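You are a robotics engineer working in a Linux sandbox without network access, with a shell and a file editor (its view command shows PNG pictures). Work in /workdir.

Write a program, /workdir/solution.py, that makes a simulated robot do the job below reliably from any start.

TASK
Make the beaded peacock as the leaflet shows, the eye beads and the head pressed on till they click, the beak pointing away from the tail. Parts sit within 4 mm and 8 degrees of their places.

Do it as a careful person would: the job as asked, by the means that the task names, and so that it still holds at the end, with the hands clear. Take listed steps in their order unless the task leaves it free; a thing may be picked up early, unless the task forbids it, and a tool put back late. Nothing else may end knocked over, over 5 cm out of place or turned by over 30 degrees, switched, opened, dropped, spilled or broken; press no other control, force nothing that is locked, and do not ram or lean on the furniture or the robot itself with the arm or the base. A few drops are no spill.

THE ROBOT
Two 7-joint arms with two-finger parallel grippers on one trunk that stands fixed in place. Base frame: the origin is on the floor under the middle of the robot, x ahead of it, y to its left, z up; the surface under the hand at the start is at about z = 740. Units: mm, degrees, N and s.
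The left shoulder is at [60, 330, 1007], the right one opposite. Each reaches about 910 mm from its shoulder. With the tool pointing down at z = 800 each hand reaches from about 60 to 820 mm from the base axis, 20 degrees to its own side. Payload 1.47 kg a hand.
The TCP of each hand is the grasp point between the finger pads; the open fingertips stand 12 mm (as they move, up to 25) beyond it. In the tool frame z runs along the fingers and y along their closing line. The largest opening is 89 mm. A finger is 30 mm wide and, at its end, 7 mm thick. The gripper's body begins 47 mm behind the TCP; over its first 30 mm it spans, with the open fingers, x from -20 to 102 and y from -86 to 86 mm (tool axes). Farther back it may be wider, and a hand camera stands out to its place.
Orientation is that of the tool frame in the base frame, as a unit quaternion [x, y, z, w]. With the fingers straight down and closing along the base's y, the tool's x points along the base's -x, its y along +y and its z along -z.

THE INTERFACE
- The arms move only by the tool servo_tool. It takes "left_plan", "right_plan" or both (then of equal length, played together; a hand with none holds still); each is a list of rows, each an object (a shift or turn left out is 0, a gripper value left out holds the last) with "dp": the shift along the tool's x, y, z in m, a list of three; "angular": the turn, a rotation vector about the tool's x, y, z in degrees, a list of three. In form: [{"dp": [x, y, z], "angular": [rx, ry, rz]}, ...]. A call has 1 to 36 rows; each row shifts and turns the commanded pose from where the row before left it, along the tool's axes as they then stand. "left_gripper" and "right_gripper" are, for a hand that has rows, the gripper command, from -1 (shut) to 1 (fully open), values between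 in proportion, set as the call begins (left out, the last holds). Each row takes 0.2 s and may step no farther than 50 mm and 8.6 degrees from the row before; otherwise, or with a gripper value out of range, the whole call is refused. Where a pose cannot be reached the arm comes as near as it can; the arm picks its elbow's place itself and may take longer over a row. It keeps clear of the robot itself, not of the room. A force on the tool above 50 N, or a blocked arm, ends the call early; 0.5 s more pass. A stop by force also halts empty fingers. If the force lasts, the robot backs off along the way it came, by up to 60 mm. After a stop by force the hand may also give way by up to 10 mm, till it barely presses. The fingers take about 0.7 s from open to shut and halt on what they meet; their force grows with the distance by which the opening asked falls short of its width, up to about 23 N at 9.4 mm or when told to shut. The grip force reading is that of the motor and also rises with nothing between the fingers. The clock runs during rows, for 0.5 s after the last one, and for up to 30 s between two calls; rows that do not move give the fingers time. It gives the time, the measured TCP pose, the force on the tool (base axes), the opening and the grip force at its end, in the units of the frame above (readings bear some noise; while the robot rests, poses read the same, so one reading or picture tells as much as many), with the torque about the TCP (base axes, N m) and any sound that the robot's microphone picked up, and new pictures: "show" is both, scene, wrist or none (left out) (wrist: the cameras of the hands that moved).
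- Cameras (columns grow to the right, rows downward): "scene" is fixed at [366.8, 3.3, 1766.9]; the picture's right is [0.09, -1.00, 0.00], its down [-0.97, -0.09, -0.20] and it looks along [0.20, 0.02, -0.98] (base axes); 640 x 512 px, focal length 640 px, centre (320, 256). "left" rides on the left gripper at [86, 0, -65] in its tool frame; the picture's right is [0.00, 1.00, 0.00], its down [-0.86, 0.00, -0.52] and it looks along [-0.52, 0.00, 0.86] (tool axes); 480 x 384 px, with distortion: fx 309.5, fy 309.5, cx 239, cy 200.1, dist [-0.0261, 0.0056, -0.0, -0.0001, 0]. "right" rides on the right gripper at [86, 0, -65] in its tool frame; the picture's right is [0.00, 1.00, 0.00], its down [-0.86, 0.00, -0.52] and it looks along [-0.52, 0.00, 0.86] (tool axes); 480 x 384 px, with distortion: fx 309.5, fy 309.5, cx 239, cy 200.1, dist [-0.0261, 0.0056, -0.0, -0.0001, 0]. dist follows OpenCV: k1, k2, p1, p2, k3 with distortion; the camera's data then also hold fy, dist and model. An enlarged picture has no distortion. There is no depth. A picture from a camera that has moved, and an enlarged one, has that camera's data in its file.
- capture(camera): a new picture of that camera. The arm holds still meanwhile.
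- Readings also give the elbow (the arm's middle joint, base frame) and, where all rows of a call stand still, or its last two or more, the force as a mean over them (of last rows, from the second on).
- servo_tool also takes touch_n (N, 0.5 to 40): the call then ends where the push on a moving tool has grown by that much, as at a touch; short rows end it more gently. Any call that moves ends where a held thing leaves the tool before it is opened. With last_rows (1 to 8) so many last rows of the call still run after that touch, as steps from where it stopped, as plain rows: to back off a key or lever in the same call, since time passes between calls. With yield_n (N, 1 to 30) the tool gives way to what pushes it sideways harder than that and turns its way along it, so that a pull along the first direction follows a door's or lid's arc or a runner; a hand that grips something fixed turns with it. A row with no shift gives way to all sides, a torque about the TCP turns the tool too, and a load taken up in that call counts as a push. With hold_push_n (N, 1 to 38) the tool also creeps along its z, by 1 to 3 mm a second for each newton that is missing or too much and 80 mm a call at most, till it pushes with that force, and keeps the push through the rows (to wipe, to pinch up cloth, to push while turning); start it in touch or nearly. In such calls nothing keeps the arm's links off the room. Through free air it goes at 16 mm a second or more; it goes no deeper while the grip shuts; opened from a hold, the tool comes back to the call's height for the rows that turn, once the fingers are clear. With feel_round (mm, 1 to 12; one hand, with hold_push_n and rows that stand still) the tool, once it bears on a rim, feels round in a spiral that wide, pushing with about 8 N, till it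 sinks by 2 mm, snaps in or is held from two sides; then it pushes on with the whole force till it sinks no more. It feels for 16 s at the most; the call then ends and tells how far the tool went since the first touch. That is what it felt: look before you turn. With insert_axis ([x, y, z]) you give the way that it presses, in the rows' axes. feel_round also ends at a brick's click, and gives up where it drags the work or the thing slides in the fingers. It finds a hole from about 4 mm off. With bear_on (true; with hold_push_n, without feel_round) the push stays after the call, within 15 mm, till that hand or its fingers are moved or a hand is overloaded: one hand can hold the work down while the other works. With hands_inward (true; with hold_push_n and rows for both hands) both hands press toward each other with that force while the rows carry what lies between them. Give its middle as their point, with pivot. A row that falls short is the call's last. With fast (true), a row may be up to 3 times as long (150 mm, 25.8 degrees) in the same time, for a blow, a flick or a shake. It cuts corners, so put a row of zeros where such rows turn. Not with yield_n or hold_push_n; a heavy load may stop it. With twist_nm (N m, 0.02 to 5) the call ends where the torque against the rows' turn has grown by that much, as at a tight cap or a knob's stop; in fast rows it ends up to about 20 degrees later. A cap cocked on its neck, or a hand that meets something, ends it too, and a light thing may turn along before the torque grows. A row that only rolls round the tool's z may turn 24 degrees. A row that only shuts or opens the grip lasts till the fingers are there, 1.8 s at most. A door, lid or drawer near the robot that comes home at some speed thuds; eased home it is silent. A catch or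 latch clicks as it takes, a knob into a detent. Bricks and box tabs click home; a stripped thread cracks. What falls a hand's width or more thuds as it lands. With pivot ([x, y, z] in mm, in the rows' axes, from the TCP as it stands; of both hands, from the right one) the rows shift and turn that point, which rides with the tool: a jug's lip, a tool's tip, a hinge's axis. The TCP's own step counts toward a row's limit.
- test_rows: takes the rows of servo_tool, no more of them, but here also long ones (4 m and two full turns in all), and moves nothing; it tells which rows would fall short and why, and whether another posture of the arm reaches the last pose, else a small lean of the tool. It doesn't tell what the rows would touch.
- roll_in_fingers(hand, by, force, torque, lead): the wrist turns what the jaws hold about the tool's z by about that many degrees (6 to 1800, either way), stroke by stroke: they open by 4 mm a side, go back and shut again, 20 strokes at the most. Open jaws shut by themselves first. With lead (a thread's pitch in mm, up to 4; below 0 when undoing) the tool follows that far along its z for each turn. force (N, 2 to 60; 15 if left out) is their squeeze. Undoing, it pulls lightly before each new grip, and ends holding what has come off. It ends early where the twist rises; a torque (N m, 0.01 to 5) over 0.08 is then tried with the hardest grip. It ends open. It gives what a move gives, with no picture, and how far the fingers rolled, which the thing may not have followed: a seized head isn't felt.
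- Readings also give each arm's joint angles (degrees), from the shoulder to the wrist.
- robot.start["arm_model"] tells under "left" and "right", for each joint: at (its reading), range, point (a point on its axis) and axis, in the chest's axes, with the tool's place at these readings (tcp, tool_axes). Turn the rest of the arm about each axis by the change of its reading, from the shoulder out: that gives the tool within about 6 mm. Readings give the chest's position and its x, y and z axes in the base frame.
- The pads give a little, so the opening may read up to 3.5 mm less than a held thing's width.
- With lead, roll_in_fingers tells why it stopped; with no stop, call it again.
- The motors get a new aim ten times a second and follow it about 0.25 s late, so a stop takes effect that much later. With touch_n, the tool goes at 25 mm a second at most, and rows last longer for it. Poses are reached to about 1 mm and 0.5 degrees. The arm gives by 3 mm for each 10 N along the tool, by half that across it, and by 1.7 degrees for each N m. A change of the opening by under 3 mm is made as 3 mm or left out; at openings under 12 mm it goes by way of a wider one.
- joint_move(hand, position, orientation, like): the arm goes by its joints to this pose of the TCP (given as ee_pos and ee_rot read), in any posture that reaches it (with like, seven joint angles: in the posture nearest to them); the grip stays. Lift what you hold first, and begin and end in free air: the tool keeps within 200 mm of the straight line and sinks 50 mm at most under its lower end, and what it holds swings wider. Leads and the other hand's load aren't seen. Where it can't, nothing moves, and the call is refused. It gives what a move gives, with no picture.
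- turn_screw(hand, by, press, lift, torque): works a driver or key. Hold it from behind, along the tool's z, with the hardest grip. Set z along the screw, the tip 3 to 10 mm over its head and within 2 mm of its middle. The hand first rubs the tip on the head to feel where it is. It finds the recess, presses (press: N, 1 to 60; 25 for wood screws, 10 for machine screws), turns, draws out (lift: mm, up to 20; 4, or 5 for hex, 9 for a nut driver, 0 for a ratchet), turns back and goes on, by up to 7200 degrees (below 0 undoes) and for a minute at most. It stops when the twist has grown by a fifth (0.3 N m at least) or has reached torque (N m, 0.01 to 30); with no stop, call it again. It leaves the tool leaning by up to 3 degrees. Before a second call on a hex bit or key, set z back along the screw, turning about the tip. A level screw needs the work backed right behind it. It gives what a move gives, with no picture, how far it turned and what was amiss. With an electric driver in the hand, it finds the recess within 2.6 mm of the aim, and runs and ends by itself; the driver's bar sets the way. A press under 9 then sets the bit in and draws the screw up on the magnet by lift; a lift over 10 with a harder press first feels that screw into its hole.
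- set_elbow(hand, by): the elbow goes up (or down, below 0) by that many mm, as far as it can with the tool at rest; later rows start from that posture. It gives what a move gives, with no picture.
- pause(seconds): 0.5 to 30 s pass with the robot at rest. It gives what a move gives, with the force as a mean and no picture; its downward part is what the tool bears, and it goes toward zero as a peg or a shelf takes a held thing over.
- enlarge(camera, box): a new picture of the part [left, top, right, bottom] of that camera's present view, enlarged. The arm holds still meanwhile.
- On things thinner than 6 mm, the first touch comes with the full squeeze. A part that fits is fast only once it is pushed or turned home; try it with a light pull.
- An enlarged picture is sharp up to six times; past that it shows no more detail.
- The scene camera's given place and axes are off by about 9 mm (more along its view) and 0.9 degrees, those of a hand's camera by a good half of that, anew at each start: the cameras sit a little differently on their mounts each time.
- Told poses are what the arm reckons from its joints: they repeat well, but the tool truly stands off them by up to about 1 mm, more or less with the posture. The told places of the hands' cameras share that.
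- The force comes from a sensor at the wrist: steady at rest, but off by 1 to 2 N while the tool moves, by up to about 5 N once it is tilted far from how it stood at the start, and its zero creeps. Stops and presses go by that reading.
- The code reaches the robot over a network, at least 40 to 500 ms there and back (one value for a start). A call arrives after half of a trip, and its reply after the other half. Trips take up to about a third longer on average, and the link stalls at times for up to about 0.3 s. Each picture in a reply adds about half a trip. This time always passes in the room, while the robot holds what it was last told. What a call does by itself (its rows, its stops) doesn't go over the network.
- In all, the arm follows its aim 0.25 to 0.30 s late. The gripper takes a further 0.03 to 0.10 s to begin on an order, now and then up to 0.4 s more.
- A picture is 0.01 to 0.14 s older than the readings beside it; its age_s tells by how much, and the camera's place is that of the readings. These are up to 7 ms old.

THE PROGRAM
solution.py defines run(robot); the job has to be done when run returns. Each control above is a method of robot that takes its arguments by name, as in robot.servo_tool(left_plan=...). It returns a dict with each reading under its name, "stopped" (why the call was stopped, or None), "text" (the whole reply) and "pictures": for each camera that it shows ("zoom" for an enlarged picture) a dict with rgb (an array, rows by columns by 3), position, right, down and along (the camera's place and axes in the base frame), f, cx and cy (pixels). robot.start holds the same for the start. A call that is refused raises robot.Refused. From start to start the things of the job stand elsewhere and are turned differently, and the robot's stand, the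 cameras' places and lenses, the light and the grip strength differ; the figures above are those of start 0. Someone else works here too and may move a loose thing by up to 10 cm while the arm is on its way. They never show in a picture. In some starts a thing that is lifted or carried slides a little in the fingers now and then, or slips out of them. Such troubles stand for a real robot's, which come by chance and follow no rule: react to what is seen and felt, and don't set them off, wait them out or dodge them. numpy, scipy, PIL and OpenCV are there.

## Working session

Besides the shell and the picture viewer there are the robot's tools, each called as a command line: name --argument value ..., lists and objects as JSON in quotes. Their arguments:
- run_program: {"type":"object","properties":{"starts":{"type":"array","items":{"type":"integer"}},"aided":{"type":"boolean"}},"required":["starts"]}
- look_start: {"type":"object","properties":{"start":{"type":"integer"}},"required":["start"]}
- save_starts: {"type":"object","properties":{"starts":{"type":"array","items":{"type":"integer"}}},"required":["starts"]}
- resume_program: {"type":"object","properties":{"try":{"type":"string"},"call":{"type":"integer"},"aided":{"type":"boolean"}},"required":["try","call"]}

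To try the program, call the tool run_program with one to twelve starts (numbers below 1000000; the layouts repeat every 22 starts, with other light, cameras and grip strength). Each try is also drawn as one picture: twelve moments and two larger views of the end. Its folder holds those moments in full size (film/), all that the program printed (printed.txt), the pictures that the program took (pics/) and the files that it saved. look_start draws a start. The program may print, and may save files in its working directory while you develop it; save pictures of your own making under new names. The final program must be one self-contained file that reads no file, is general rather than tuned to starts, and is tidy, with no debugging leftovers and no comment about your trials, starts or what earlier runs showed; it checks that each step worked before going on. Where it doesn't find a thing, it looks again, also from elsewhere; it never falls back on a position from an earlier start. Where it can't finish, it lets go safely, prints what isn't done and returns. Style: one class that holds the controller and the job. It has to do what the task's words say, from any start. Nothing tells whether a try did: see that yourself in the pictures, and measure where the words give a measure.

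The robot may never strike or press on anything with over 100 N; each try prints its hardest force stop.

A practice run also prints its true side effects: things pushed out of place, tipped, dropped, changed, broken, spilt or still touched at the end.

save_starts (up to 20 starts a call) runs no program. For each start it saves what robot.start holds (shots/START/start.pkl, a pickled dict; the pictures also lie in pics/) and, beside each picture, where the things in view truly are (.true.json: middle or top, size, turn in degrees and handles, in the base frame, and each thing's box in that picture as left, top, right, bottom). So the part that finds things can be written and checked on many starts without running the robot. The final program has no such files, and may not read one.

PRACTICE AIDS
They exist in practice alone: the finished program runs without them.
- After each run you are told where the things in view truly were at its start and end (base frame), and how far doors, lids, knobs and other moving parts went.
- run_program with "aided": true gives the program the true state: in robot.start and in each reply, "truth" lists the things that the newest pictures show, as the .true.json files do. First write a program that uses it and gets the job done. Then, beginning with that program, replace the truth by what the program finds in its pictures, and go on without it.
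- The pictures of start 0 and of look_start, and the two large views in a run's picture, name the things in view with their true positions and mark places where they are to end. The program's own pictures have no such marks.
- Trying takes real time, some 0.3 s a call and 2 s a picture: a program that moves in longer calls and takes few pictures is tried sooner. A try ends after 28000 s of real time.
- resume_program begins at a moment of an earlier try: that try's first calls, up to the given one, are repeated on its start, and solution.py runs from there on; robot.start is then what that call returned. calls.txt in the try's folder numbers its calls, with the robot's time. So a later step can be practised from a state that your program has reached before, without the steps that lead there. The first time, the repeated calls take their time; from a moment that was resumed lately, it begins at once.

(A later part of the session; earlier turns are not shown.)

```bash
cd /workdir && cat src/d_plan.py src/e_move.py
```

```text
    # ---------------------------------------------------------------- planning

    def holding_costs(self, hand, world, grasps, p, R, way):
        """For each grasp, the cost of bringing a part along `way` to or from (p, R), and the joint angles
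        at the far end of that way."""
        at, axes = p + grasps.p @ R.T, R @ grasps.R
        cost, angles = np.full(len(at), np.inf), np.zeros((len(at), 7))
        index = np.flatnonzero(axes[:, 2, 2] < 0.1)
        gap = self.path_clearance(world, at[index], axes[index], grasps.opening[index],
                                  np.linspace(0 * way, way, int(length(way) / 18) + 2))
        index, gap = index[gap > 1], gap[gap > 1]
        gap = np.minimum(gap, self.path_clearance(world, at[index], axes[index], grasps.opening[index],
                                                  [-d * axes[index, :, 2] for d in (18, 40)]))
        index, gap = index[gap > 1], gap[gap > 1]
        if not len(index):
            return cost, angles
        _, first, alike = np.unique(axes[index].round(3).reshape(-1, 9) + 0.0, True, True, axis=0)
        seeds = self.inverse(hand, at[index[first]] + way, axes[index[first]])[0]
        far, far_strain = self.inverse(hand, at[index] + way, axes[index], seeds[alike.ravel()])
        near, near_strain = self.inverse(hand, at[index], axes[index], far)
        arm_gap = np.minimum(*(self.ball_clearance(world, self.arm_balls(hand, q)) for q in (far, near)))
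        cost[index] = (np.maximum(far_strain, near_strain) + 3 * np.maximum(0, 1 - (gap - 1) / 5) ** 2
                       + (30 - gap) / 40 + np.maximum(0, angle(axes[index, :, 2], -Z) / 30 - 2)
                       + np.where((arm_gap > 0) & (abs(far - near).max(1) < 50), 0, np.inf))
        for bad_hand, bad_p, bad_R in self.bad_poses:
            if bad_hand == hand:
                apart = length(turn_vector(axes[index] @ bad_R.T)) / 30 + length(at[index] - bad_p) / 60
                cost[index] += 4 * np.exp(-apart ** 2)
        angles[index] = far
        return cost, angles

    @staticmethod
    def lift_of(part):
        """The way that a part comes free: along its axis if it may be on a peg or a wire."""
        return LIFT * (part.R[:, 2] if part.R[2, 2] > 0.6 else Z)

    def picking_costs(self, hand, part):
        grasps = self.grasps[part.kind]
        cost, angles = self.holding_costs(hand, self.obstacles(), grasps, part.p, part.R, self.lift_of(part))
        return cost + grasps.cost, angles

    def placing_costs(self, hand, part, site):
        """For each grasp, the cost of the best way to put the part at the site with it."""
        grasps = self.grasps[part.kind]
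        cost = self.holding_costs(hand, self.obstacles([part]), grasps, site.p, site.R, site.way)[0]
        best = np.full(grasps.family[-1] + 1, np.inf)
        np.minimum.at(best, grasps.family, cost)
        return best[grasps.family]

    def part_at(self, kind, slot):
        return next((part for part in self.parts if part.state == "set" and (part.kind, part.slot) == (kind, slot)), None)

    def site(self, kind, slot):
        """Where a part belongs: its pose, the way that it comes from, and the thing that takes it."""
        host, (seat, slide, _) = self.plinth, SEATS[kind]
        if slot is None:
            base, axis = host.p + host.R @ POST, host.R[:, 2]
        elif kind == "quill":
            base, axis = host.p + host.R @ HUB, host.R @ turn(Y, float(HOLE_ANGLES[slot])) @ Z
        else:
            host = self.part_at("quill", slot)
            base, axis = host.p, host.R[:, 2]
        return Record(p=base + seat * axis, R=frame(axis, -self.plinth.R[:, 1]), way=(slide + HOVER) * axis,
                      host=host, mouth=base + (seat + slide + FOOT[kind]) * axis)

    def rest_sites(self, kind):
        """Ways to set a part down on a free spot of the table that both hands reach, upright ones first."""
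        spots = np.array([(x, y, TABLE + 20) for x in range(380, 621, 20) for y in range(-260, 261, 20)], float)
        world = self.obstacles()
        room = (length(spots[:, None, :2] - world.balls[:, :2]) - world.balls[:, 3]).min(1)
        room = np.where(floor_under(spots, world.boxes) > 0, 0, np.minimum(room, 90))
        spot = spots[np.argmax(room - length(spots - [450, 0, TABLE]) / 8)] - 20 * Z
        turns = rest_turns(kind)
        upright, lying = turns[turns[:, 2, 2] > 0.9], turns[turns[:, 2, 2] < 0.9]
        turns = [*([] if kind == "quill" else upright[::2]), *lying[::len(lying) // 6]]
        cloud = np.vstack(pieces_of(kind))
        return [Record(p=spot - (cloud @ R[2]).min() * Z, R=R, way=30 * Z) for R in turns]

    def plan(self, kind, site):
        """The best way on toward a site: a part, a hand, a grasp, and a place to rest the part if it needs a new grip."""
        loose = [part for part in self.parts if part.kind == kind and part.state == "loose"]
        if not loose:
            raise self.Setback(f"no {kind} is to be seen")
        pairs = sorted(((part, hand) for part in loose for hand in HANDS),
                       key=lambda pair: length(pair[0].p - self.arms[pair[1]].points[0]))
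        placing, picking, plans = {}, [], []

        def offer(cost, part, hand, angles, rest):
            i = np.argmin(cost)
            plans.append(Record(cost=cost[i], part=part, hand=hand, grasp=i, q=angles[i], rest=rest))
            return min(plan.cost for plan in plans)

        for part, hand in pairs:
            if hand not in placing:
                placing[hand] = self.placing_costs(hand, part, site)
            picking.append((*self.picking_costs(hand, part), part, hand))
            if offer(picking[-1][0] + placing[hand], part, hand, picking[-1][1], None) < 2.5:
                break
        cost, angles, part, hand = min(picking, key=lambda option: option[0].min())
        best = min(plan.cost for plan in plans)
        for rest in self.rest_sites(kind) if best > 6 and np.isfinite(cost.min()) and part.rests < 2 else []:
            first = cost + self.placing_costs(hand, part, rest) + 3
            if first.min() < best - 1:
                moved = Record(kind=kind, p=rest.p, R=rest.R, state="loose")
                self.parts.append(moved)
                second = min((self.picking_costs(side, moved)[0] + placing[side]).min() for side in HANDS)
                self.parts.pop()
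                best = offer(first + second, part, hand, angles, rest)
                if best < cost.min() + 7:
                    break
        if not np.isfinite(best):
            raise self.Setback(f"no {kind} can be brought to its place")
        return min(plans, key=lambda plan: plan.cost)

    # ---------------------------------------------------------------- motion

    def pose(self, hand):
        return np.array(self.now[hand + "_ee_pos"], float), Rotation.from_quat(self.now[hand + "_ee_rot"]).as_matrix()

    def joints(self, hand):
        return np.array(self.now[hand + "_joint angles"], float)

    def opening(self, hand):
        return self.now[hand + "_opening"]

    def force(self, hand):
        return np.array(self.now[hand + "_wrist_force"], float)

    def note(self, hand, reply, p, R):
        """Takes in a reply. Rows count from the commanded pose, which a stop or a shortfall resets."""
        self.now = reply
        self.heard += str(reply.get("heard") or "")
        at, axes = self.pose(hand)
        slack = 2.5 + 0.4 * length(self.force(hand))
        kept = not reply["stopped"] and length(at - p) < slack and length(turn_vector(axes @ R.T)) < slack / 2
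        self.aim[hand] = (p, R) if kept else (at, axes)
        return kept

    def glide(self, hand, p, R=None, step=40.0, opening=None, **options):
        """Moves the tool in a straight line; tells whether it got there."""
        start, axes = self.aim[hand]
        R = axes if R is None else R
        swing = turn_vector(axes.T @ R)
        count = int(np.clip(np.ceil(max(length(p - start) / step, length(swing) / 7)), 1, 36))
        rows = [{"dp": ((p - start) @ axes @ turn(swing * i / count) / count / 1000).tolist(),
                 "angular": (swing / count).tolist()} for i in range(count)]
        if opening is not None:
            options[hand + "_gripper"] = float(np.clip(opening / 44.5 - 1, -1, 1))
        return self.note(hand, self.robot.servo_tool(**{hand + "_plan": rows}, **options), p, R)

    def shift(self, hand, by, **options):
        return self.glide(hand, self.aim[hand][0] + by, **options)

    def steer(self, hand, p, R, **options):
        """Glides so that the measured pose, not the commanded one, ends at (p, R)."""
        (at, axes), (aim, aim_axes) = self.pose(hand), self.aim[hand]
        return self.glide(hand, aim + p - at, R @ axes.T @ aim_axes, **options)

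    def set_opening(self, hand, opening):
        """Opens or shuts the fingers and waits till they stand."""
        command = float(np.clip(opening / 44.5 - 1, -1, 1))
        for _ in range(4):
            before = self.opening(hand)
            reply = self.robot.servo_tool(**{hand + "_plan": [{}] * 4, hand + "_gripper": command})
            self.note(hand, reply, *self.aim[hand])
            if abs(self.opening(hand) - opening) < 2 or abs(self.opening(hand) - before) < 1 \
                    or reply[hand + "_gripper_force"] > 15:
                break

    def surroundings(self, hand):
        """The obstacles for a moving arm, the other arm and its load among them."""
        world, other = self.obstacles(), OTHER[hand]
        balls = [world.balls, self.arm_balls(other, self.joints(other)[None])[0], placed(HAND_BALLS, *self.pose(other))]
        if self.held[other]:
            balls.append(placed(FILLING[self.held[other].kind], *self.carried(other)))
        world.balls = np.vstack(balls)
        return world

    def carried(self, hand):
        """The pose of the part in a hand."""
        (p, R), (offset, axes) = self.pose(hand), self.held[hand].grip
        return p + R @ offset, R @ axes

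    def freedom(self, hand, world, q, p, R):
        """The least gap between the world and the arm, its gripper and its load, along a path."""
        gap = np.minimum(self.clearance(world, p, R, self.opening(hand)),
                         self.ball_clearance(world, self.arm_balls(hand, q)) + 15)
        load = self.held[hand]
        if load:
            gap = np.minimum(gap, self.ball_clearance(world, placed(placed(FILLING[load.kind], *load.grip), p, R)))
        return gap

    def exits(self, hand, world, q, p, R):
        """Points in the open that the tool reaches from p in a free, straight line: (distance, point, joints)."""
        inward = unit((self.arms[hand].points[0] - p) * [1, 1, 0])
        ways = [Z, -R[:, 2], unit(Z + 0.7 * inward), unit(Z - R[:, 2])]
        if self.held[hand]:
            ways.append(R @ self.held[hand].grip[1][:, 2])
        distances = np.r_[0:40:8, 40:200:20]
        found = []
        for way in ways:
            points, axes = p + np.outer(distances, way), np.tile(R, (len(distances), 1, 1))
            angles, strain = self.inverse(hand, points, axes, q)
            gap = self.freedom(hand, world, angles, points, axes)
            free = np.cumprod((gap > min(gap[0] - 0.5, 4)) & (np.isfinite(strain) | (distances == 0)))
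            clear = np.flatnonzero(free & (gap > OPEN_AIR))
            if len(clear):
                found += [(distances[i], points[i], angles[i]) for i in {clear[0], clear[len(clear) // 3], clear[-1]}]
        return list({tuple(point.round()): (d, point, angles) for d, point, angles in found}.values())

    def swing_is_free(self, hand, world, start, end):
        q = np.linspace(start, end, int(abs(end - start).max() / 3) + 8)
        p, R = self.forward(hand, q)[:2]
        return (self.freedom(hand, world, q, p, R).min() > OPEN_AIR - 6
                and p[:, 2].min() > min(p[0, 2], p[-1, 2]) - 45)

    def swing(self, hand, p, R, q):
        """Goes by the joints to a pose, in the posture q."""
        try:
            reply = self.robot.joint_move(hand=hand, position=p.tolist(), like=q.tolist(),
                                          orientation=Rotation.from_matrix(R).as_quat().tolist())
        except self.robot.Refused:
            return False
        return self.note(hand, reply, p, R)

    def travel(self, hand, p, R, q):
        """Brings the tool to a pose: straight out into the open, across by the joints, and straight in."""
        world = self.surroundings(hand)
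        here = self.joints(hand)
        outs = self.exits(hand, world, here, *self.aim[hand]) or [(0, self.aim[hand][0], here)]
        ins = self.exits(hand, world, q, p, R)
        pairs = sorted(((a, b) for a in outs for b in ins), key=lambda pair: pair[0][0] + pair[1][0])
        home = self.arms[hand].home
        for by_home in (False, True):
            for (out, out_p, out_q), (back, in_p, in_q) in pairs:
                stops = [out_q, home.q, in_q] if by_home else [out_q, in_q]
                if not all(self.swing_is_free(hand, world, a, b) for a, b in zip(stops, stops[1:])):
                    continue
                if out:
                    self.glide(hand, out_p)
                if (not by_home or self.swing(hand, home.p, home.R, home.q)) and self.swing(hand, in_p, R, in_q):
                    return not back or self.glide(hand, p, R, step=5, touch_n=8)
                break
        return False

    def go_home(self, hand):
        home = self.arms[hand].home
        return (length(self.pose(hand)[0] - home.p) < 5 or self.travel(hand, home.p, home.R, home.q)
                or self.swing(hand, home.p, home.R, home.q))

    # ---------------------------------------------------------------- placing the cameras

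    def camera(self, hand, p, R):
        """The place and axes (right, down, along) of a hand's camera at a tool pose."""
        place, axes = self.mounts[hand]
        return p + R @ place, R @ axes

    def bring_camera(self, hand, target, distances, cost_of, slopes=(20, 35, 50, 65, 80), keep_clear=()):
        """Points the hand's camera at the target from the free place whose `cost_of` is least."""
        ways = np.array([turn(Z, float(a)) @ turn(Y, 90.0 - slope) @ Z for slope in slopes
                         for a in range(0, 360, 15 if slope < 60 else 30)])
        eyes = np.vstack([target + d * ways for d in distances])
        cost = cost_of(eyes) + np.where(length(eyes - self.arms[hand].points[0]) < 860, 0, np.inf)
        order = np.argsort(cost)[:np.isfinite(cost).sum()]
        world, rolls = self.surroundings(hand), np.arange(0, 360, 45.0)
        world.balls = np.vstack([world.balls, *keep_clear])
        place, axes = self.mounts[hand]
        options = []
        for first in range(0, len(order), 60):
            batch = order[first:first + 60]
            if len(options) > 8 and cost[batch[0]] > min(option[0] for option in options) - 0.7:
                break
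            R = (frame(target - eyes[batch], Y)[:, None] @ turn(Z, rolls) @ turn(X, -4.0) @ axes.T).reshape(-1, 3, 3)
            p, price = np.repeat(eyes[batch], len(rolls), 0) - R @ place, np.repeat(cost[batch], len(rolls))
            keep = (R[:, 2, 2] < 0.1) & (self.ball_clearance(world, placed(HAND_BALLS, p, R)) > 0)
            if keep.any():
                p, R, price = p[keep], R[keep], price[keep]
                q, strain = self.inverse(hand, p, R)
                price += strain + abs(q - self.joints(hand)).max(1) / 150
                free = np.isfinite(price) & (self.freedom(hand, world, q, p, R) > OPEN_AIR + 3)
                options += zip(price[free], p[free], R[free], q[free])
        options.sort(key=lambda option: option[0])
        return any(self.travel(hand, *option[1:]) for option in options[:18:3])
```

```bash
cd /workdir && cat src/f_see.py
```

```text
    # ---------------------------------------------------------------- seeing

    def look(self, hand, target=None, size=None):
        """A view from a hand's camera: all of it, or enlarged to be `size` high about the target."""
        box = np.array([0, 0, 480, 384])
        if target is not None:
            eye, axes = self.camera(hand, *self.pose(hand))
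            pixel, span = project(Record(eye=eye, axes=axes, f=310.0, centre=np.array([240, 196])), target)
            half = np.array([5, 4]) * int(np.clip(size / span / 8, 10, 48))
            middle = np.clip(pixel.round().astype(int), half, box[2:] - half)
            box = np.r_[middle - half, middle + half]
        picture = self.robot.enlarge(camera=hand, box=box.tolist())["pictures"]["zoom"]
        view = self.develop(hand, picture, {side: (*self.pose(side), self.opening(side)) for side in HANDS})
        for side in HANDS:
            for pixels in silhouette(view, self.held[side].kind, *self.carried(side)) if self.held[side] else []:
                paint(view.clear, pixels.mean(0) + 1.3 * (pixels - pixels.mean(0)), 0)
        return view

    def develop(self, hand, picture, grippers):
        """Makes a view of a picture. A camera's first picture is mostly table, and sets its white balance."""
        image = cv2.GaussianBlur(picture["rgb"].astype(np.float32), (0, 0), 0.7)
        image /= self.greys.setdefault(hand, np.median(image[:250].reshape(-1, 3), 0))
        view = Record(hand=hand, tool=grippers[hand][:2], image=image, maps=colour_maps(image), f=picture["f"],
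                      centre=np.array([picture["cx"], picture["cy"]]), clear=np.full(image.shape[:2], 255, np.uint8),
                      blocks=[block for gripper in grippers.values() for block in hand_blocks(*gripper)])
        view.eye, view.axes = self.camera(hand, *view.tool)
        for p, R, low, high in view.blocks:
            pixels, span = project(view, p + corners(low - 3, high + 3) @ R.T)
            if span.min() * view.f > 15:
                paint(view.clear, pixels, 0)
        return view

    @staticmethod
    def expect(thing, shift, twist, pivot=None, axes=np.eye(3)):
        """Sets how far a thing may be off its present pose: mm along the axes, and degrees about them."""
        spread = np.r_[np.broadcast_to(shift, 3), np.radians(np.broadcast_to(twist, 3))]
        thing.prior = Record(p=thing.p, R=thing.R, pivot=thing.p if pivot is None else pivot, axes=axes, spread=spread)

    def fit(self, views, things, reaches, calibrate=False, without=()):
        """Moves things till their outlines lie on the edges in the views, searching within each reach in turn.

        Each view may shift a little, as the arm stands off its told pose; with `calibrate` the cameras' mounts
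        move too. Each thing gets the counts of its outline's points that each view shows and that it confirms."""
        first_view, first_mount = 6 * len(things), 6 * len(things) + 3 * len(views)
        loose = np.tile([6, 6, 8, 0.012, 0.012, 0.012], 2) if calibrate else np.full(12, 1e-6)
        nudges = [0.5 if calibrate else 0.3 + length(view.eye - things[0].p) / 500 for view in views]
        spread = np.concatenate([thing.prior.spread for thing in things] + [np.repeat(nudges, 3), loose])
        state, mounts = np.zeros(len(spread)), dict(self.mounts)
        for i, thing in enumerate(things):
            prior, twist = thing.prior, thing.R @ thing.prior.R.T
            moved = thing.p - prior.pivot - twist @ (prior.p - prior.pivot)
            state[6 * i:6 * i + 6] = np.r_[moved @ prior.axes, np.radians(turn_vector(twist)) @ prior.axes]
        for reach in reaches:
            world = self.obstacles([*things, *without])
            world.balls = np.vstack([world.balls[world.balls[:, 3] > 1]] + [
                placed(FILLING[thing.kind], thing.p, thing.R) for thing in things if thing.kind in FILLING])
            boxes = [box for box in world.boxes if box[3][2] < 50]
            blocks = []
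            for k, view in enumerate(views):
                view.eye, view.axes = self.camera(view.hand, *view.tool)
                view.eye = view.eye + state[first_view + 3 * k:][:3]
                for i, thing in enumerate(things):
                    points, normals, offsets, noise, strength = self.edges_of(
                        view, thing, Record(balls=world.balls, boxes=boxes + view.blocks), reach)
                    J = np.zeros((len(points), len(state)))
                    lever = points - thing.prior.pivot - thing.prior.axes @ state[6 * i:][:3]
                    J[:, 6 * i:6 * i + 6] = np.c_[normals @ thing.prior.axes, np.cross(lever, normals) @ thing.prior.axes]
                    J[:, first_view + 3 * k:][:, :3] = -normals
                    J[:, first_mount + 6 * HANDS.index(view.hand):][:, :6] = -np.c_[
                        normals @ view.axes, np.cross(points - view.eye, normals) @ view.axes]
                    blocks.append((J, offsets, noise, strength, np.full(len(points), i * len(views) + k)))
            J, offsets, noise, strength, owner = (np.concatenate(column) for column in zip(*blocks))
            error = np.zeros(len(J))
            for _ in range(6):
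                weight = strength / (1 + (error / np.maximum(noise, reach / 6)) ** 2) ** 2 / (2 * noise) ** 2
                normal = J.T @ (weight[:, None] * J) + np.diag(spread ** -2)
                step = np.linalg.solve(normal, J.T @ (weight * offsets) - state / spread ** 2)
                error = offsets - J @ step
            state += step
            for i, thing in enumerate(things):
                prior, (shift, twist) = thing.prior, state[6 * i:6 * i + 6].reshape(2, 3) @ thing.prior.axes.T
                twist = turn(np.degrees(twist))
                thing.p, thing.R = prior.pivot + shift + twist @ (prior.p - prior.pivot), twist @ prior.R
            for hand, (shift, twist) in zip(HANDS, state[first_mount:].reshape(2, 2, 3)):
                place, axes = mounts[hand]
                self.mounts[hand] = place + axes @ shift, axes @ turn(np.degrees(twist))
        agrees = (strength > 0) & (abs(error) < 2.5 * noise)
        shown, confirmed = (np.bincount(owner, w, len(things) * len(views)).reshape(len(things), -1) for w in (None, agrees))
        for thing, a, b in zip(things, shown, confirmed):
            thing.shown, thing.confirmed = a, b
        for view in views:
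            view.eye, view.axes = self.camera(view.hand, *view.tool)

    @staticmethod
    def edges_of(view, thing, world, reach):
        """The visible points of a thing's outline, with the way that each can be measured, and the offset,
        noise and strength of the edge found there."""
        points, normals, pieces = outline(view, thing)
        pixels, span = project(view, points)
        keep = in_picture(view, pixels, 5)
        if keep.any():
            keep[keep] = ~hidden(view.eye, points[keep], world)
        points, normals, pieces, pixels, span = (a[keep] for a in (points, normals, pieces, pixels, span))
        if not len(points):
            return points, points, span, span, span
        colours = np.array([piece.colour for piece in SHAPES[thing.kind]])[pieces]
        offsets, strength = find_edges(view, pixels, normals, colours, max(reach / span.mean(), 1.5))
        ways = np.c_[normals, -(normals * (pixels - view.centre)).sum(1) / view.f] @ view.axes.T
        noise = np.hypot(0.35 * span, np.where(colours == "dark", 0.4, 0.15))
        return points, ways, offsets * span, noise, np.where(strength > 0.15, strength, 0)

    @staticmethod
    def agreement(thing, views=slice(None)):
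        """The share of a fitted thing's visible outline that the views confirm."""
        return thing.confirmed[views].sum() / max(thing.shown[views].sum(), 12)

    @staticmethod
    def explain(views, thing):
        """Takes a thing's pixels out of the search for others."""
        for view in views:
            cover = np.zeros_like(view.free)
            for pixels in silhouette(view, thing.kind, thing.p, thing.R):
                paint(cover, pixels, 1)
            view.free[cover > 0] = 0
            view.seeds[cv2.dilate(cover, np.ones((5, 5), np.uint8)) > 0] = 0

    def begin_search(self, views):
        """Opens the views to a search, but for the grippers and the leaflet."""
        for view in views:
            view.free = view.clear.copy()
            if self.leaflet:
                sheet = corners([0, -LEAFLET_HALF, 4], [0, LEAFLET_HALF, 150]) @ turn(Y, LEAFLET_LEAN).T
                pixels, span = project(view, self.leaflet.p + sheet @ self.leaflet.R.T)
                if span.min() * view.f > 15:
                    paint(view.free, pixels, 0)
            view.seeds = view.free * (view.axes[2, 2] < -0.6)

    def find_plinth(self, views):
        """The plinth's rough pose, by its gold hub and post, or None."""
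        self.begin_search(views)
        for view in views:
            view.free[(view.maps["vivid"] > 110) & (view.maps["gold"] < 110)] = 0
        options = [(0, 0, None, None)]
        for _ in range(4):
            radius, view, pixel = deepest_spot(views, "gold")
            if radius < 4 or max(option[1] for option in options) > 0.5:
                break
            options.append(match(views, "plinth", view.eye, sight_line(view, pixel)))
            cv2.circle(view.seeds, pixel.astype(int), 40, 0, -1)
        _, share, p, R = max(options, key=lambda option: option[0])
        return Record(kind="plinth", p=p, R=R) if share > 0.15 else None

    def find_furniture(self, views):
        """Finds the leaflet by its pale foot, and the boards by their wooden rims."""
        ends = np.array([[0, -LEAFLET_HALF + 10], [0, LEAFLET_HALF - 10]])
        p, R = find_flat(views, "pale", 1, [(*(ends + [x, 0]), 16, weight) for x, weight in ((9, 1), (-9, -1))],
                         (740, 930), (-250, 300))
        self.leaflet, self.boards = Record(p=p, R=R), []
        for kind, model in BOARDS.items():
            strokes = []
            for inset, width, weight in ((9, 6, -0.5), (1.5, 4, 1)):
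                rim = corners(np.r_[inset - model.half, 0], np.r_[model.half - inset, 0])[[0, 2, 6, 4, 0], :2]
                strokes += [(a, b, width, weight) for a, b in zip(rim, rim[1:])]
            strokes += [(low[:2] + 13, high[:2] - 13, 26, 0.2) for low, high in model.blocks]
            p, R = find_flat(views, "wood", BOARD_HEIGHT, strokes, (420, 820), model.side)
            board = Record(kind=kind, p=p, R=R)
            self.expect(board, (5, 5, 0.1), (0.1, 0.1, 3))
            self.fit(views, [board], (4, 2, 1.5))
            self.boards.append(board)

    def find_parts(self, views):
        """Adds the loose parts that the views show and that are not yet known, thickest first."""
        self.begin_search(views)
        for thing in [self.plinth] + [part for part in self.parts if part.state != "held"]:
            self.explain(views, thing)
        boxes = self.obstacles().boxes
        for _ in range(45):
            radius, view, pixel = deepest_spot(views, "vivid")
            if radius < 3.5 or not self.missing():
                return
            disc = np.zeros_like(view.seeds)
            cv2.circle(disc, pixel.astype(int), int(radius * view.f / (view.eye[2] - TABLE)) + 2, 1, -1)
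            view.seeds[disc > 0] = 0
            shares = {name: view.maps[name][disc > 0].mean() for name in ("green", "teal", "blue")}
            colour = "green" if shares["green"] > 30 else max(shares, key=shares.get)
            options = [match(views, kind, view.eye, sight_line(view, pixel), boxes) + (kind,)
                       for kind in SEED_KINDS[colour] if 0.35 < radius / FILLING[kind][:, 3].max() < 2]
            if not options:
                continue
            _, share, p, R, kind = max(options, key=lambda option: option[0])
            if share > 0.2 and kind in self.missing():
                part = Record(kind=kind, p=p, R=R, state="loose", views=views, rests=0)
                if self.refine(part, views) > 0.4:
                    self.parts.append(part)
                    self.explain(views, part)

    def missing(self):
        return [kind for kind, count in NEEDED.items() if sum(part.kind == kind for part in self.parts) < count]

    def refine(self, part, views):
        """Fits a resting part, an eye bead both ways round; gives the share of its outline that is confirmed."""
        standing, trials = part.R[2, 2] > 0.9, []
        for R in [part.R] + ([turn(Z, 180.0) @ part.R] if part.kind == "eye" and not standing else []):
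            trial = Record(kind=part.kind, p=part.p, R=R)
            self.expect(trial, *(((3, 3, 0.7), (1.5, 1.5, 15)) if standing else ((3, 3, 1.2), 10)))
            self.fit(views, [trial], (3, 2, 1.5, 1.2), without=[part])
            trials.append(trial)
        vars(part).update(vars(max(trials, key=self.agreement)))
        return self.agreement(part)
```

```bash
cd /workdir && cat src/g_job.py
```

```text
    # ---------------------------------------------------------------- surveying

    def overview(self, hand, target, offset):
        """A view down on a point of the table from the side of the hand, or None if the camera cannot get there."""
        for height in (310, 400):
            eye = target + offset + height * Z
            R = frame(target - eye, X if hand == "right" else -X) @ CAMERA_AXES.T
            p = eye - R @ CAMERA_PLACE
            q, strain = self.inverse(hand, p[None], R[None])
            if np.isfinite(strain[0]) and self.travel(hand, p, R, q[0]):
                return self.look(hand)
        return None

    def sweep(self, x, lean, reach):
        """Overlapping views along a strip across the table."""
        views = []
        for hand, side in zip(HANDS, (1, -1)):
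            self.go_home(OTHER[hand])
            for k in range(reach - 1, -1, -1):
                target = np.array([x, 30 + side * (70 + 130 * k), TABLE])
                views.append(self.overview(hand, target, (lean * (-1) ** k - 20) * X))
        return [view for view in views if view]

    def calibrate(self, views):
        """Finds how the cameras sit on their mounts, from views of the plinth from all round."""
        views, target = list(views), self.plinth.p + 30 * Z
        for hand in HANDS[::-1]:
            self.go_home(OTHER[hand])
            for azimuth in (180.0, 60.0, -60.0):
                way = turn(Z, azimuth) @ turn(Y, 38.0) @ Z
                if self.bring_camera(hand, target, (270, 320), slopes=(50, 65),
                                     cost_of=lambda eyes: angle(eyes - target, way) / 10 + length(eyes - target) / 200):
                    views.append(self.look(hand, target, 250))
        self.expect(self.plinth, (10, 10, 0.3), (0.1, 0.1, 8))
        self.fit(views, [self.plinth], (14, 10, 6, 3, 2, 1.5, 1), calibrate=True)
        self.calibrated = self.agreement(self.plinth) > 0.6
        if not self.calibrated:
            self.mounts = {hand: (CAMERA_PLACE, CAMERA_AXES) for hand in HANDS}

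    def follow_plinth(self, p, R, but=()):
        """Moves the parts that are set along with the plinth, which stood at (p, R)."""
        twist = self.plinth.R @ R.T
        for part in self.parts:
            if part.state == "set" and not any(part is other for other in but):
                part.p, part.R = self.plinth.p + twist @ (part.p - p), twist @ part.R

    def place_plinth(self, views):
        """Finds the plinth where it was, or else anew; tells whether it did."""
        old = self.plinth
        for guess in ([lambda: Record(kind="plinth", p=old.p, R=old.R)] if self.calibrated else []) + [
                lambda: self.find_plinth(views)]:
            self.plinth = guess()
            if self.plinth and not self.calibrated:
                self.calibrate(views)
            if self.plinth and self.calibrated:
                self.expect(self.plinth, (5, 5, 0.3), (0.1, 0.1, 5))
                self.fit(views, [self.plinth], (8, 5, 3, 2, 1.5))
                if self.agreement(self.plinth) > 0.5:
                    if old:
                        self.follow_plinth(old.p, old.R)
                    return True
        self.plinth = old
        return False

    def survey(self):
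        """Looks over the table afresh, and again from elsewhere and farther out while anything is missing."""
        views, known = [], self.parts
        for x, lean, reach in ((600, 60, 4), (610, -110, 4), (400, 50, 5), (780, -90, 5)):
            views += self.sweep(x, lean, reach)
            if not self.place_plinth(views):
                continue
            self.find_furniture(views)
            self.parts = [part for part in known if part.state != "loose"]
            self.find_parts(views)
            if not self.missing():
                break
        if not self.plinth:
            raise self.Setback("the plinth is not to be seen")
        self.up_to_date = not self.missing()

    # ---------------------------------------------------------------- taking and carrying

    def lose(self, part, why):
        """Forgets a part that is not where it was thought to be."""
        self.parts = [other for other in self.parts if other is not part]
        self.up_to_date = False
        raise self.Setback(why)

    def check_grip(self, hand):
        part = self.held[hand]
        if self.opening(hand) < 0.55 * part.width:
            self.held[hand] = None
            self.lose(part, f"the {part.kind} has left the fingers")

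    def reach_for(self, hand, p, R, q, goal):
        """Travels to a pose from which the tool goes on to `goal`, a point that is shunned if this fails."""
        self.go_home(OTHER[hand])
        there = self.travel(hand, p, R, q)
        if self.held[hand]:
            self.check_grip(hand)
        if not there:
            self.bad_poses.append((hand, goal, R))
            raise self.Setback("the hand did not get there")

    def take(self, plan):
        """Checks from close by that the part lies as planned, grips it and lifts it."""
        hand, part, grasps, i = plan.hand, plan.part, self.grasps[plan.part.kind], plan.grasp
        opening, axis = grasps.opening[i], part.R[:, 2]
        p, R = part.p + part.R @ grasps.p[i], part.R @ grasps.R[i]
        above = p + self.lift_of(part)
        wide = self.clearance(self.obstacles(), above[None], R[None], 55)[0] > 12
        self.glide(hand, self.aim[hand][0], opening=55 if wide else opening)
        self.reach_for(hand, above, R, plan.q, p)
        part.views = part.views + [self.look(hand, part.p, 120)]
        self.refine(part, part.views)
        if part.shown[-1] > 15 and self.agreement(part, -1) < 0.4:
            self.lose(part, f"the {part.kind} is no longer there")
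        one = Record(p=grasps.p[[i]], R=grasps.R[[i]], opening=grasps.opening[[i]] - 1)
        cost = self.holding_costs(hand, self.obstacles(), one, part.p, part.R, self.lift_of(part))[0]
        if angle(axis, part.R[:, 2]) > 25 or not np.isfinite(cost[0]):
            raise self.Setback(f"the {part.kind} needs another grasp")
        p, R, way = part.p + part.R @ grasps.p[i], part.R @ grasps.R[i], self.lift_of(part)
        self.glide(hand, p + 0.9 * way, R, opening=opening)
        if abs(self.opening(hand) - opening) > 4:
            self.set_opening(hand, opening)
        self.steer(hand, p, R, step=5, touch_n=5)
        if length(self.pose(hand)[0] - p) < 3:
            self.set_opening(hand, 0)
        at, axes = self.pose(hand)
        if not -4 < self.opening(hand) - grasps.width[i] < 2.5 or self.opening(hand) < 2:
            self.set_opening(hand, opening)
            self.shift(hand, way, step=15)
            self.bad_poses.append((hand, p, R))
            self.lose(part, f"the fingers did not close on the {part.kind}")
        part.grip = (part.p - at) @ axes * [1, 0, 1], grasps.R[i].T
        part.state, part.width, part.opening, self.held[hand] = "held", grasps.width[i], opening, part
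        part.pinch = part.grip[0] + part.grip[1][:, 2] * grasps.height[i]
        self.shift(hand, way, step=12)
        self.check_grip(hand)

    def placings(self, hand, site):
        """The tool's poses that put the held part at a site, as it is turned about its axis: (costs, p, R, q)."""
        part = self.held[hand]
        R = turn(Z, np.arange(0, 1 if part.kind == "head" else 360, 7.5)) @ part.grip[1].T
        ways = Record(p=-R @ part.grip[0], R=R, opening=np.full(len(R), part.opening))
        cost, q = self.holding_costs(hand, self.obstacles(), ways, site.p, site.R, site.way)
        return cost, site.p + ways.p @ site.R.T, site.R @ R, q

    def carry(self, hand, site):
        """Brings the held part to the start of its way into a site."""
        cost, p, R, q = self.placings(hand, site)
        best = np.argmin(cost)
        if not np.isfinite(cost[best]):
            raise self.Setback("the part cannot be placed in this grip")
        self.reach_for(hand, p[best] + site.way, R[best], q[best], p[best])

    def let_go(self, hand, state):
        """Opens the fingers and draws them back."""
        part = self.held[hand]
        part.p, part.R = self.carried(hand)
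        self.set_opening(hand, part.opening)
        part.state, part.views, self.held[hand] = state, [], None
        self.shift(hand, -40 * self.pose(hand)[1][:, 2], step=12)
        return part

    def put_down(self, hand, rest):
        """Sets the held part on the table, for a new grip."""
        self.carry(hand, rest)
        self.shift(hand, -rest.way - 3 * Z, step=4, touch_n=3)
        self.check_grip(hand)
        part = self.let_go(hand, "loose")
        part.p, part.R, part.rests = part.p * [1, 1, 0] + rest.p * Z, part.R, part.rests + 1
        part.views = [self.look(hand, part.p, 120)]
        if self.refine(part, part.views) < 0.4:
            self.lose(part, f"the {part.kind} did not stay where it was put")

    def free_hand(self, hand):
        """Sets down whatever the hand holds, in any way that it can."""
        for rest in self.rest_sites(self.held[hand].kind):
            if np.isfinite(self.placings(hand, rest)[0].min()):
                return self.put_down(hand, rest)
        p, R = self.pose(hand)
        self.go_home(OTHER[hand])
        self.travel(hand, rest.p + 80 * Z, R, self.inverse(hand, rest.p[None] + 80 * Z, R[None])[0][0])
        self.shift(hand, (TABLE - self.pose(hand)[0][2]) * Z, step=5, touch_n=3)
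        self.shift(hand, 2 * Z)
        self.lose(self.let_go(hand, "loose"), "the part was set down as it came")

    # ---------------------------------------------------------------- fitting the parts

    def watch(self, hand, site, views):
        """Brings the other hand's camera to a new side of the held part and its site."""
        part, axis = self.held[hand], unit(site.way)
        p, R = self.pose(hand)
        tools = np.array([p, p - site.way, p - site.way - 40 * R[:, 2]])
        turns = np.tile(R, (3, 1, 1))
        arm = self.arm_balls(hand, self.inverse(hand, tools, turns, self.joints(hand))[0])
        world = self.obstacles([site.host])
        world = Record(balls=np.vstack([world.balls[world.balls[:, 3] > 1], arm[0] - [0, 0, 0, 10]]),
                       boxes=world.boxes + hand_blocks(p, R, self.opening(hand)))
        foot = site.mouth + HOVER * axis
        radius = max(r for _, r in PROFILES[part.kind][0])
        probes = np.vstack([ring(site.mouth + 3 * axis, axis, 5, 8), ring(site.mouth + 5 * axis, axis, 2, 4)]
                           + [ring(foot + h * axis, axis, r, 6) for h, r in ((0, 6), (7, radius), (-2 * FOOT[part.kind] / 3, radius),
                                                                             (-4 * FOOT[part.kind] / 3, radius))])
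        worth = np.repeat([0.5, 0.4, 0.25, 0.15, 0.1], [12, 6, 6, 6, 6])

        def cost_of(eyes):
            ways = unit(eyes - site.mouth)
            cost = abs(angle(ways, axis) - 85) / 30 + length(eyes - site.mouth) / 200
            for view in views[1:]:
                cost += 3 * np.cos(np.radians(angle_about(axis, view.eye - site.mouth, ways))) ** 2
            return cost + np.array([hidden(eye, probes, world) @ worth for eye in eyes[:len(eyes) // 3]] * 3)

        return self.bring_camera(OTHER[hand], site.mouth + 10 * axis, (250, 320, 400), cost_of,
                                 keep_clear=[*arm, *placed(HAND_BALLS, tools, turns)])

    def fit_with_plinth(self, views, parts, reaches):
        """Fits parts together with the plinth, which the other set parts follow."""
        p, R = self.plinth.p, self.plinth.R
        self.expect(self.plinth, (1, 1, 0.2), (0.05, 0.05, 0.7))
        self.fit(views, parts + [self.plinth], reaches)
        self.follow_plinth(p, R, but=parts)

    def expect_seated(self, part, along):
        """A set part may lean a little with its quill, and lie off its seat by about `along`."""
        pivot = self.plinth.p + self.plinth.R @ (POST if part.slot is None else HUB)
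        self.expect(part, (0.7, 0.7, along), (1.5, 1.5, 10), pivot + 28 * part.R[:, 2], part.R)

    def sight_in(self, hand, slot):
        """Measures the held part and the thing that takes it in the same pictures, from several sides."""
        part = self.held[hand]
        site = self.site(part.kind, slot)
        host, (p, R) = site.host, self.pose(hand)
        views, start = [self.look(hand, site.mouth + 15 * unit(site.way), 130)], (host.p, host.R)
        for more in (2, 1):
            for _ in range(more):
                if self.watch(hand, site, views):
                    views.append(self.look(OTHER[hand], site.mouth + 12 * unit(site.way), 140))
            part.p, part.R = self.carried(hand)
            self.expect(part, (4, 0.8, 4), (2.5, 7, 2.5) if part.kind != "head" else 6, p + R @ part.pinch, R)
            if host is not self.plinth:
                host.p, host.R = start
                self.expect_seated(host, 1.5)
            self.fit_with_plinth(views, [part] + [host] * (host is not self.plinth), (9, 6, 4, 2.5, 1.5, 1))
            if min(self.agreement(part), self.agreement(host)) > 0.55:
                break
        if self.agreement(host) < 0.35:
            self.up_to_date = False
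            raise self.Setback("the peacock is not where it was")
        if self.agreement(part) < 0.35:
            raise self.Setback(f"the {part.kind} is not to be seen in the fingers")
        part.grip = (part.p - p) @ R, R.T @ part.R

    def seated_tool(self, hand, site):
        """The tool's pose that seats the held part with the least turn."""
        part, (_, axes) = self.held[hand], self.carried(hand)
        goal = site.R if part.kind == "head" else site.R @ turn(Z, angle_about(site.R[:, 2], site.R[:, 0], axes[:, 0]))
        R = goal @ part.grip[1].T
        return site.p - R @ part.grip[0], R

    def push_home(self, hand, site):
        """Slides the held part onto its seat, giving way to side forces; gives how far short of it the part stays."""
        kind, axis = self.held[hand].kind, unit(site.way)
        _, slide, limit = SEATS[kind]
        p, R = self.seated_tool(hand, site)
        self.steer(hand, p + (slide + 8) * axis, R, step=10)
        self.steer(hand, p + (slide + 4) * axis, R, step=3)
        zero, self.heard = self.force(hand), ""
        self.shift(hand, -(slide + 4) * axis, step=4, touch_n=4)
        for _ in range(24):
            short, load = (self.pose(hand)[0] - p) @ axis, self.force(hand) - zero
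            push = load @ axis
            done = "snap" in self.heard if kind in CLICKING else short < 0.8 or (short < 2.5 and push > 4)
            if done or short < -7 or push > (min(limit, 12) if short > slide - 3 else limit):
                break
            self.check_grip(hand)
            relief = 0.1 * (load - push * axis)
            if push < 2 and short > 6:
                self.shift(hand, relief - short * axis, step=4, touch_n=5)
            if push >= 2 or (self.pose(hand)[0] - p) @ axis > short - 1:
                self.shift(hand, relief - 2.2 * axis)
        short, load = (self.pose(hand)[0] - p) @ axis, self.force(hand) - zero
        if length(load) > 3:
            self.shift(hand, 0.4 * load @ axis * axis)
        return 0.0 if "snap" in self.heard else short

    def confirm(self, part, views):
        """Checks that a part sits on its seat. One that hangs above it counts as loose again."""
        site = self.site(part.kind, part.slot)
        axis, spin, trials = site.R[:, 2], part.R[:, 0], []
        for above in np.arange(0, SEATS[part.kind][1], 8):
            part.p, part.R = site.p + above * axis, frame(axis, spin)
            self.expect_seated(part, 3)
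            self.fit(views, [part], (5, 3, 1.5, 1))
            trials.append((self.agreement(part), part.p, part.R))
            if not above and (part.shown.sum() < 25 or self.agreement(part) > 0.65):
                break
        share, part.p, part.R = max(trials, key=lambda trial: trial[0])
        if part.shown.sum() >= 25 and share < 0.3:
            self.lose(part, f"the {part.kind} is not at its place")
        if (part.p - site.p) @ axis > 3:
            part.state, part.views = "loose", views
            raise self.Setback(f"the {part.kind} is not home")

    def insert(self, hand, slot):
        """Puts the held part in its place; it stays in the hand if it does not go on."""
        part = self.held[hand]
        self.carry(hand, self.site(part.kind, slot))
        self.sight_in(hand, slot)
        site = self.site(part.kind, slot)
        cost, _, turns, _ = self.placings(hand, site)
        if not np.isfinite(cost[length(turn_vector(turns @ self.pose(hand)[1].T)) < 25]).any():
            raise self.Setback(f"the {part.kind} has shifted in the fingers")
        short = self.push_home(hand, site)
        self.check_grip(hand)
        slide = SEATS[part.kind][1]
        if "snap" not in self.heard if part.kind in CLICKING else short > slide - 12:
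            self.shift(hand, (slide + HOVER - short) * unit(site.way), step=8)
            raise self.Setback(f"the {part.kind} did not go on")
        part.slot = slot
        self.let_go(hand, "set")
        self.confirm(part, [self.look(side, site.p, 140) for side in HANDS if self.faces(side, site.p)])

    def faces(self, hand, point):
        eye, axes = self.camera(hand, *self.pose(hand))
        return angle(axes[:, 2], point - eye) < 30 and length(point - eye) < 480

    # ---------------------------------------------------------------- the job

    def advance(self, kind, slot, setbacks):
        """Takes the next move toward one step of the leaflet."""
        if not self.up_to_date:
            self.survey()
        hand = next((hand for hand in HANDS if self.held[hand]), None)
        if hand:
            self.held[hand].tries += 1
            if self.held[hand].tries > 3 or self.held[hand].kind != kind:
                return self.free_hand(hand)
            return self.insert(hand, slot)
        plan = self.plan(kind, self.site(kind, slot)) 
        self.take(plan)
        plan.part.tries = 0
        if plan.rest:
            self.put_down(plan.hand, plan.rest)

    def undone(self):
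        return [step for step in STEPS if not self.part_at(*step)]

    def build(self):
        """Works through the leaflet's steps in their order, and gives up on one that fails again and again."""
        setbacks = {step: 0 for step in STEPS}
        while self.undone():
            step = self.undone()[0]
            try:
                if not self.plinth:
                    self.survey()
                self.advance(*step, setbacks[step])
            except self.Setback as setback:
                print(f"{step[0]}: {setback}")
                setbacks[step] += 1
                if setbacks[step] > 12:
                    return

    def finish(self):
        """Leaves both hands empty and clear, and tells what is not done."""
        for hand in HANDS:
            try:
                if self.held[hand]:
                    self.free_hand(hand)
            except self.Setback:
                pass
            self.go_home(hand)
        if self.undone():
            print("Not done:", ", ".join(kind if slot is None else f"{kind} {slot + 1}" for kind, slot in self.undone()))
        else:
            print("The peacock is complete.")


def run(robot):
    peacock = Peacock(robot)
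    peacock.build()
    peacock.finish()
```

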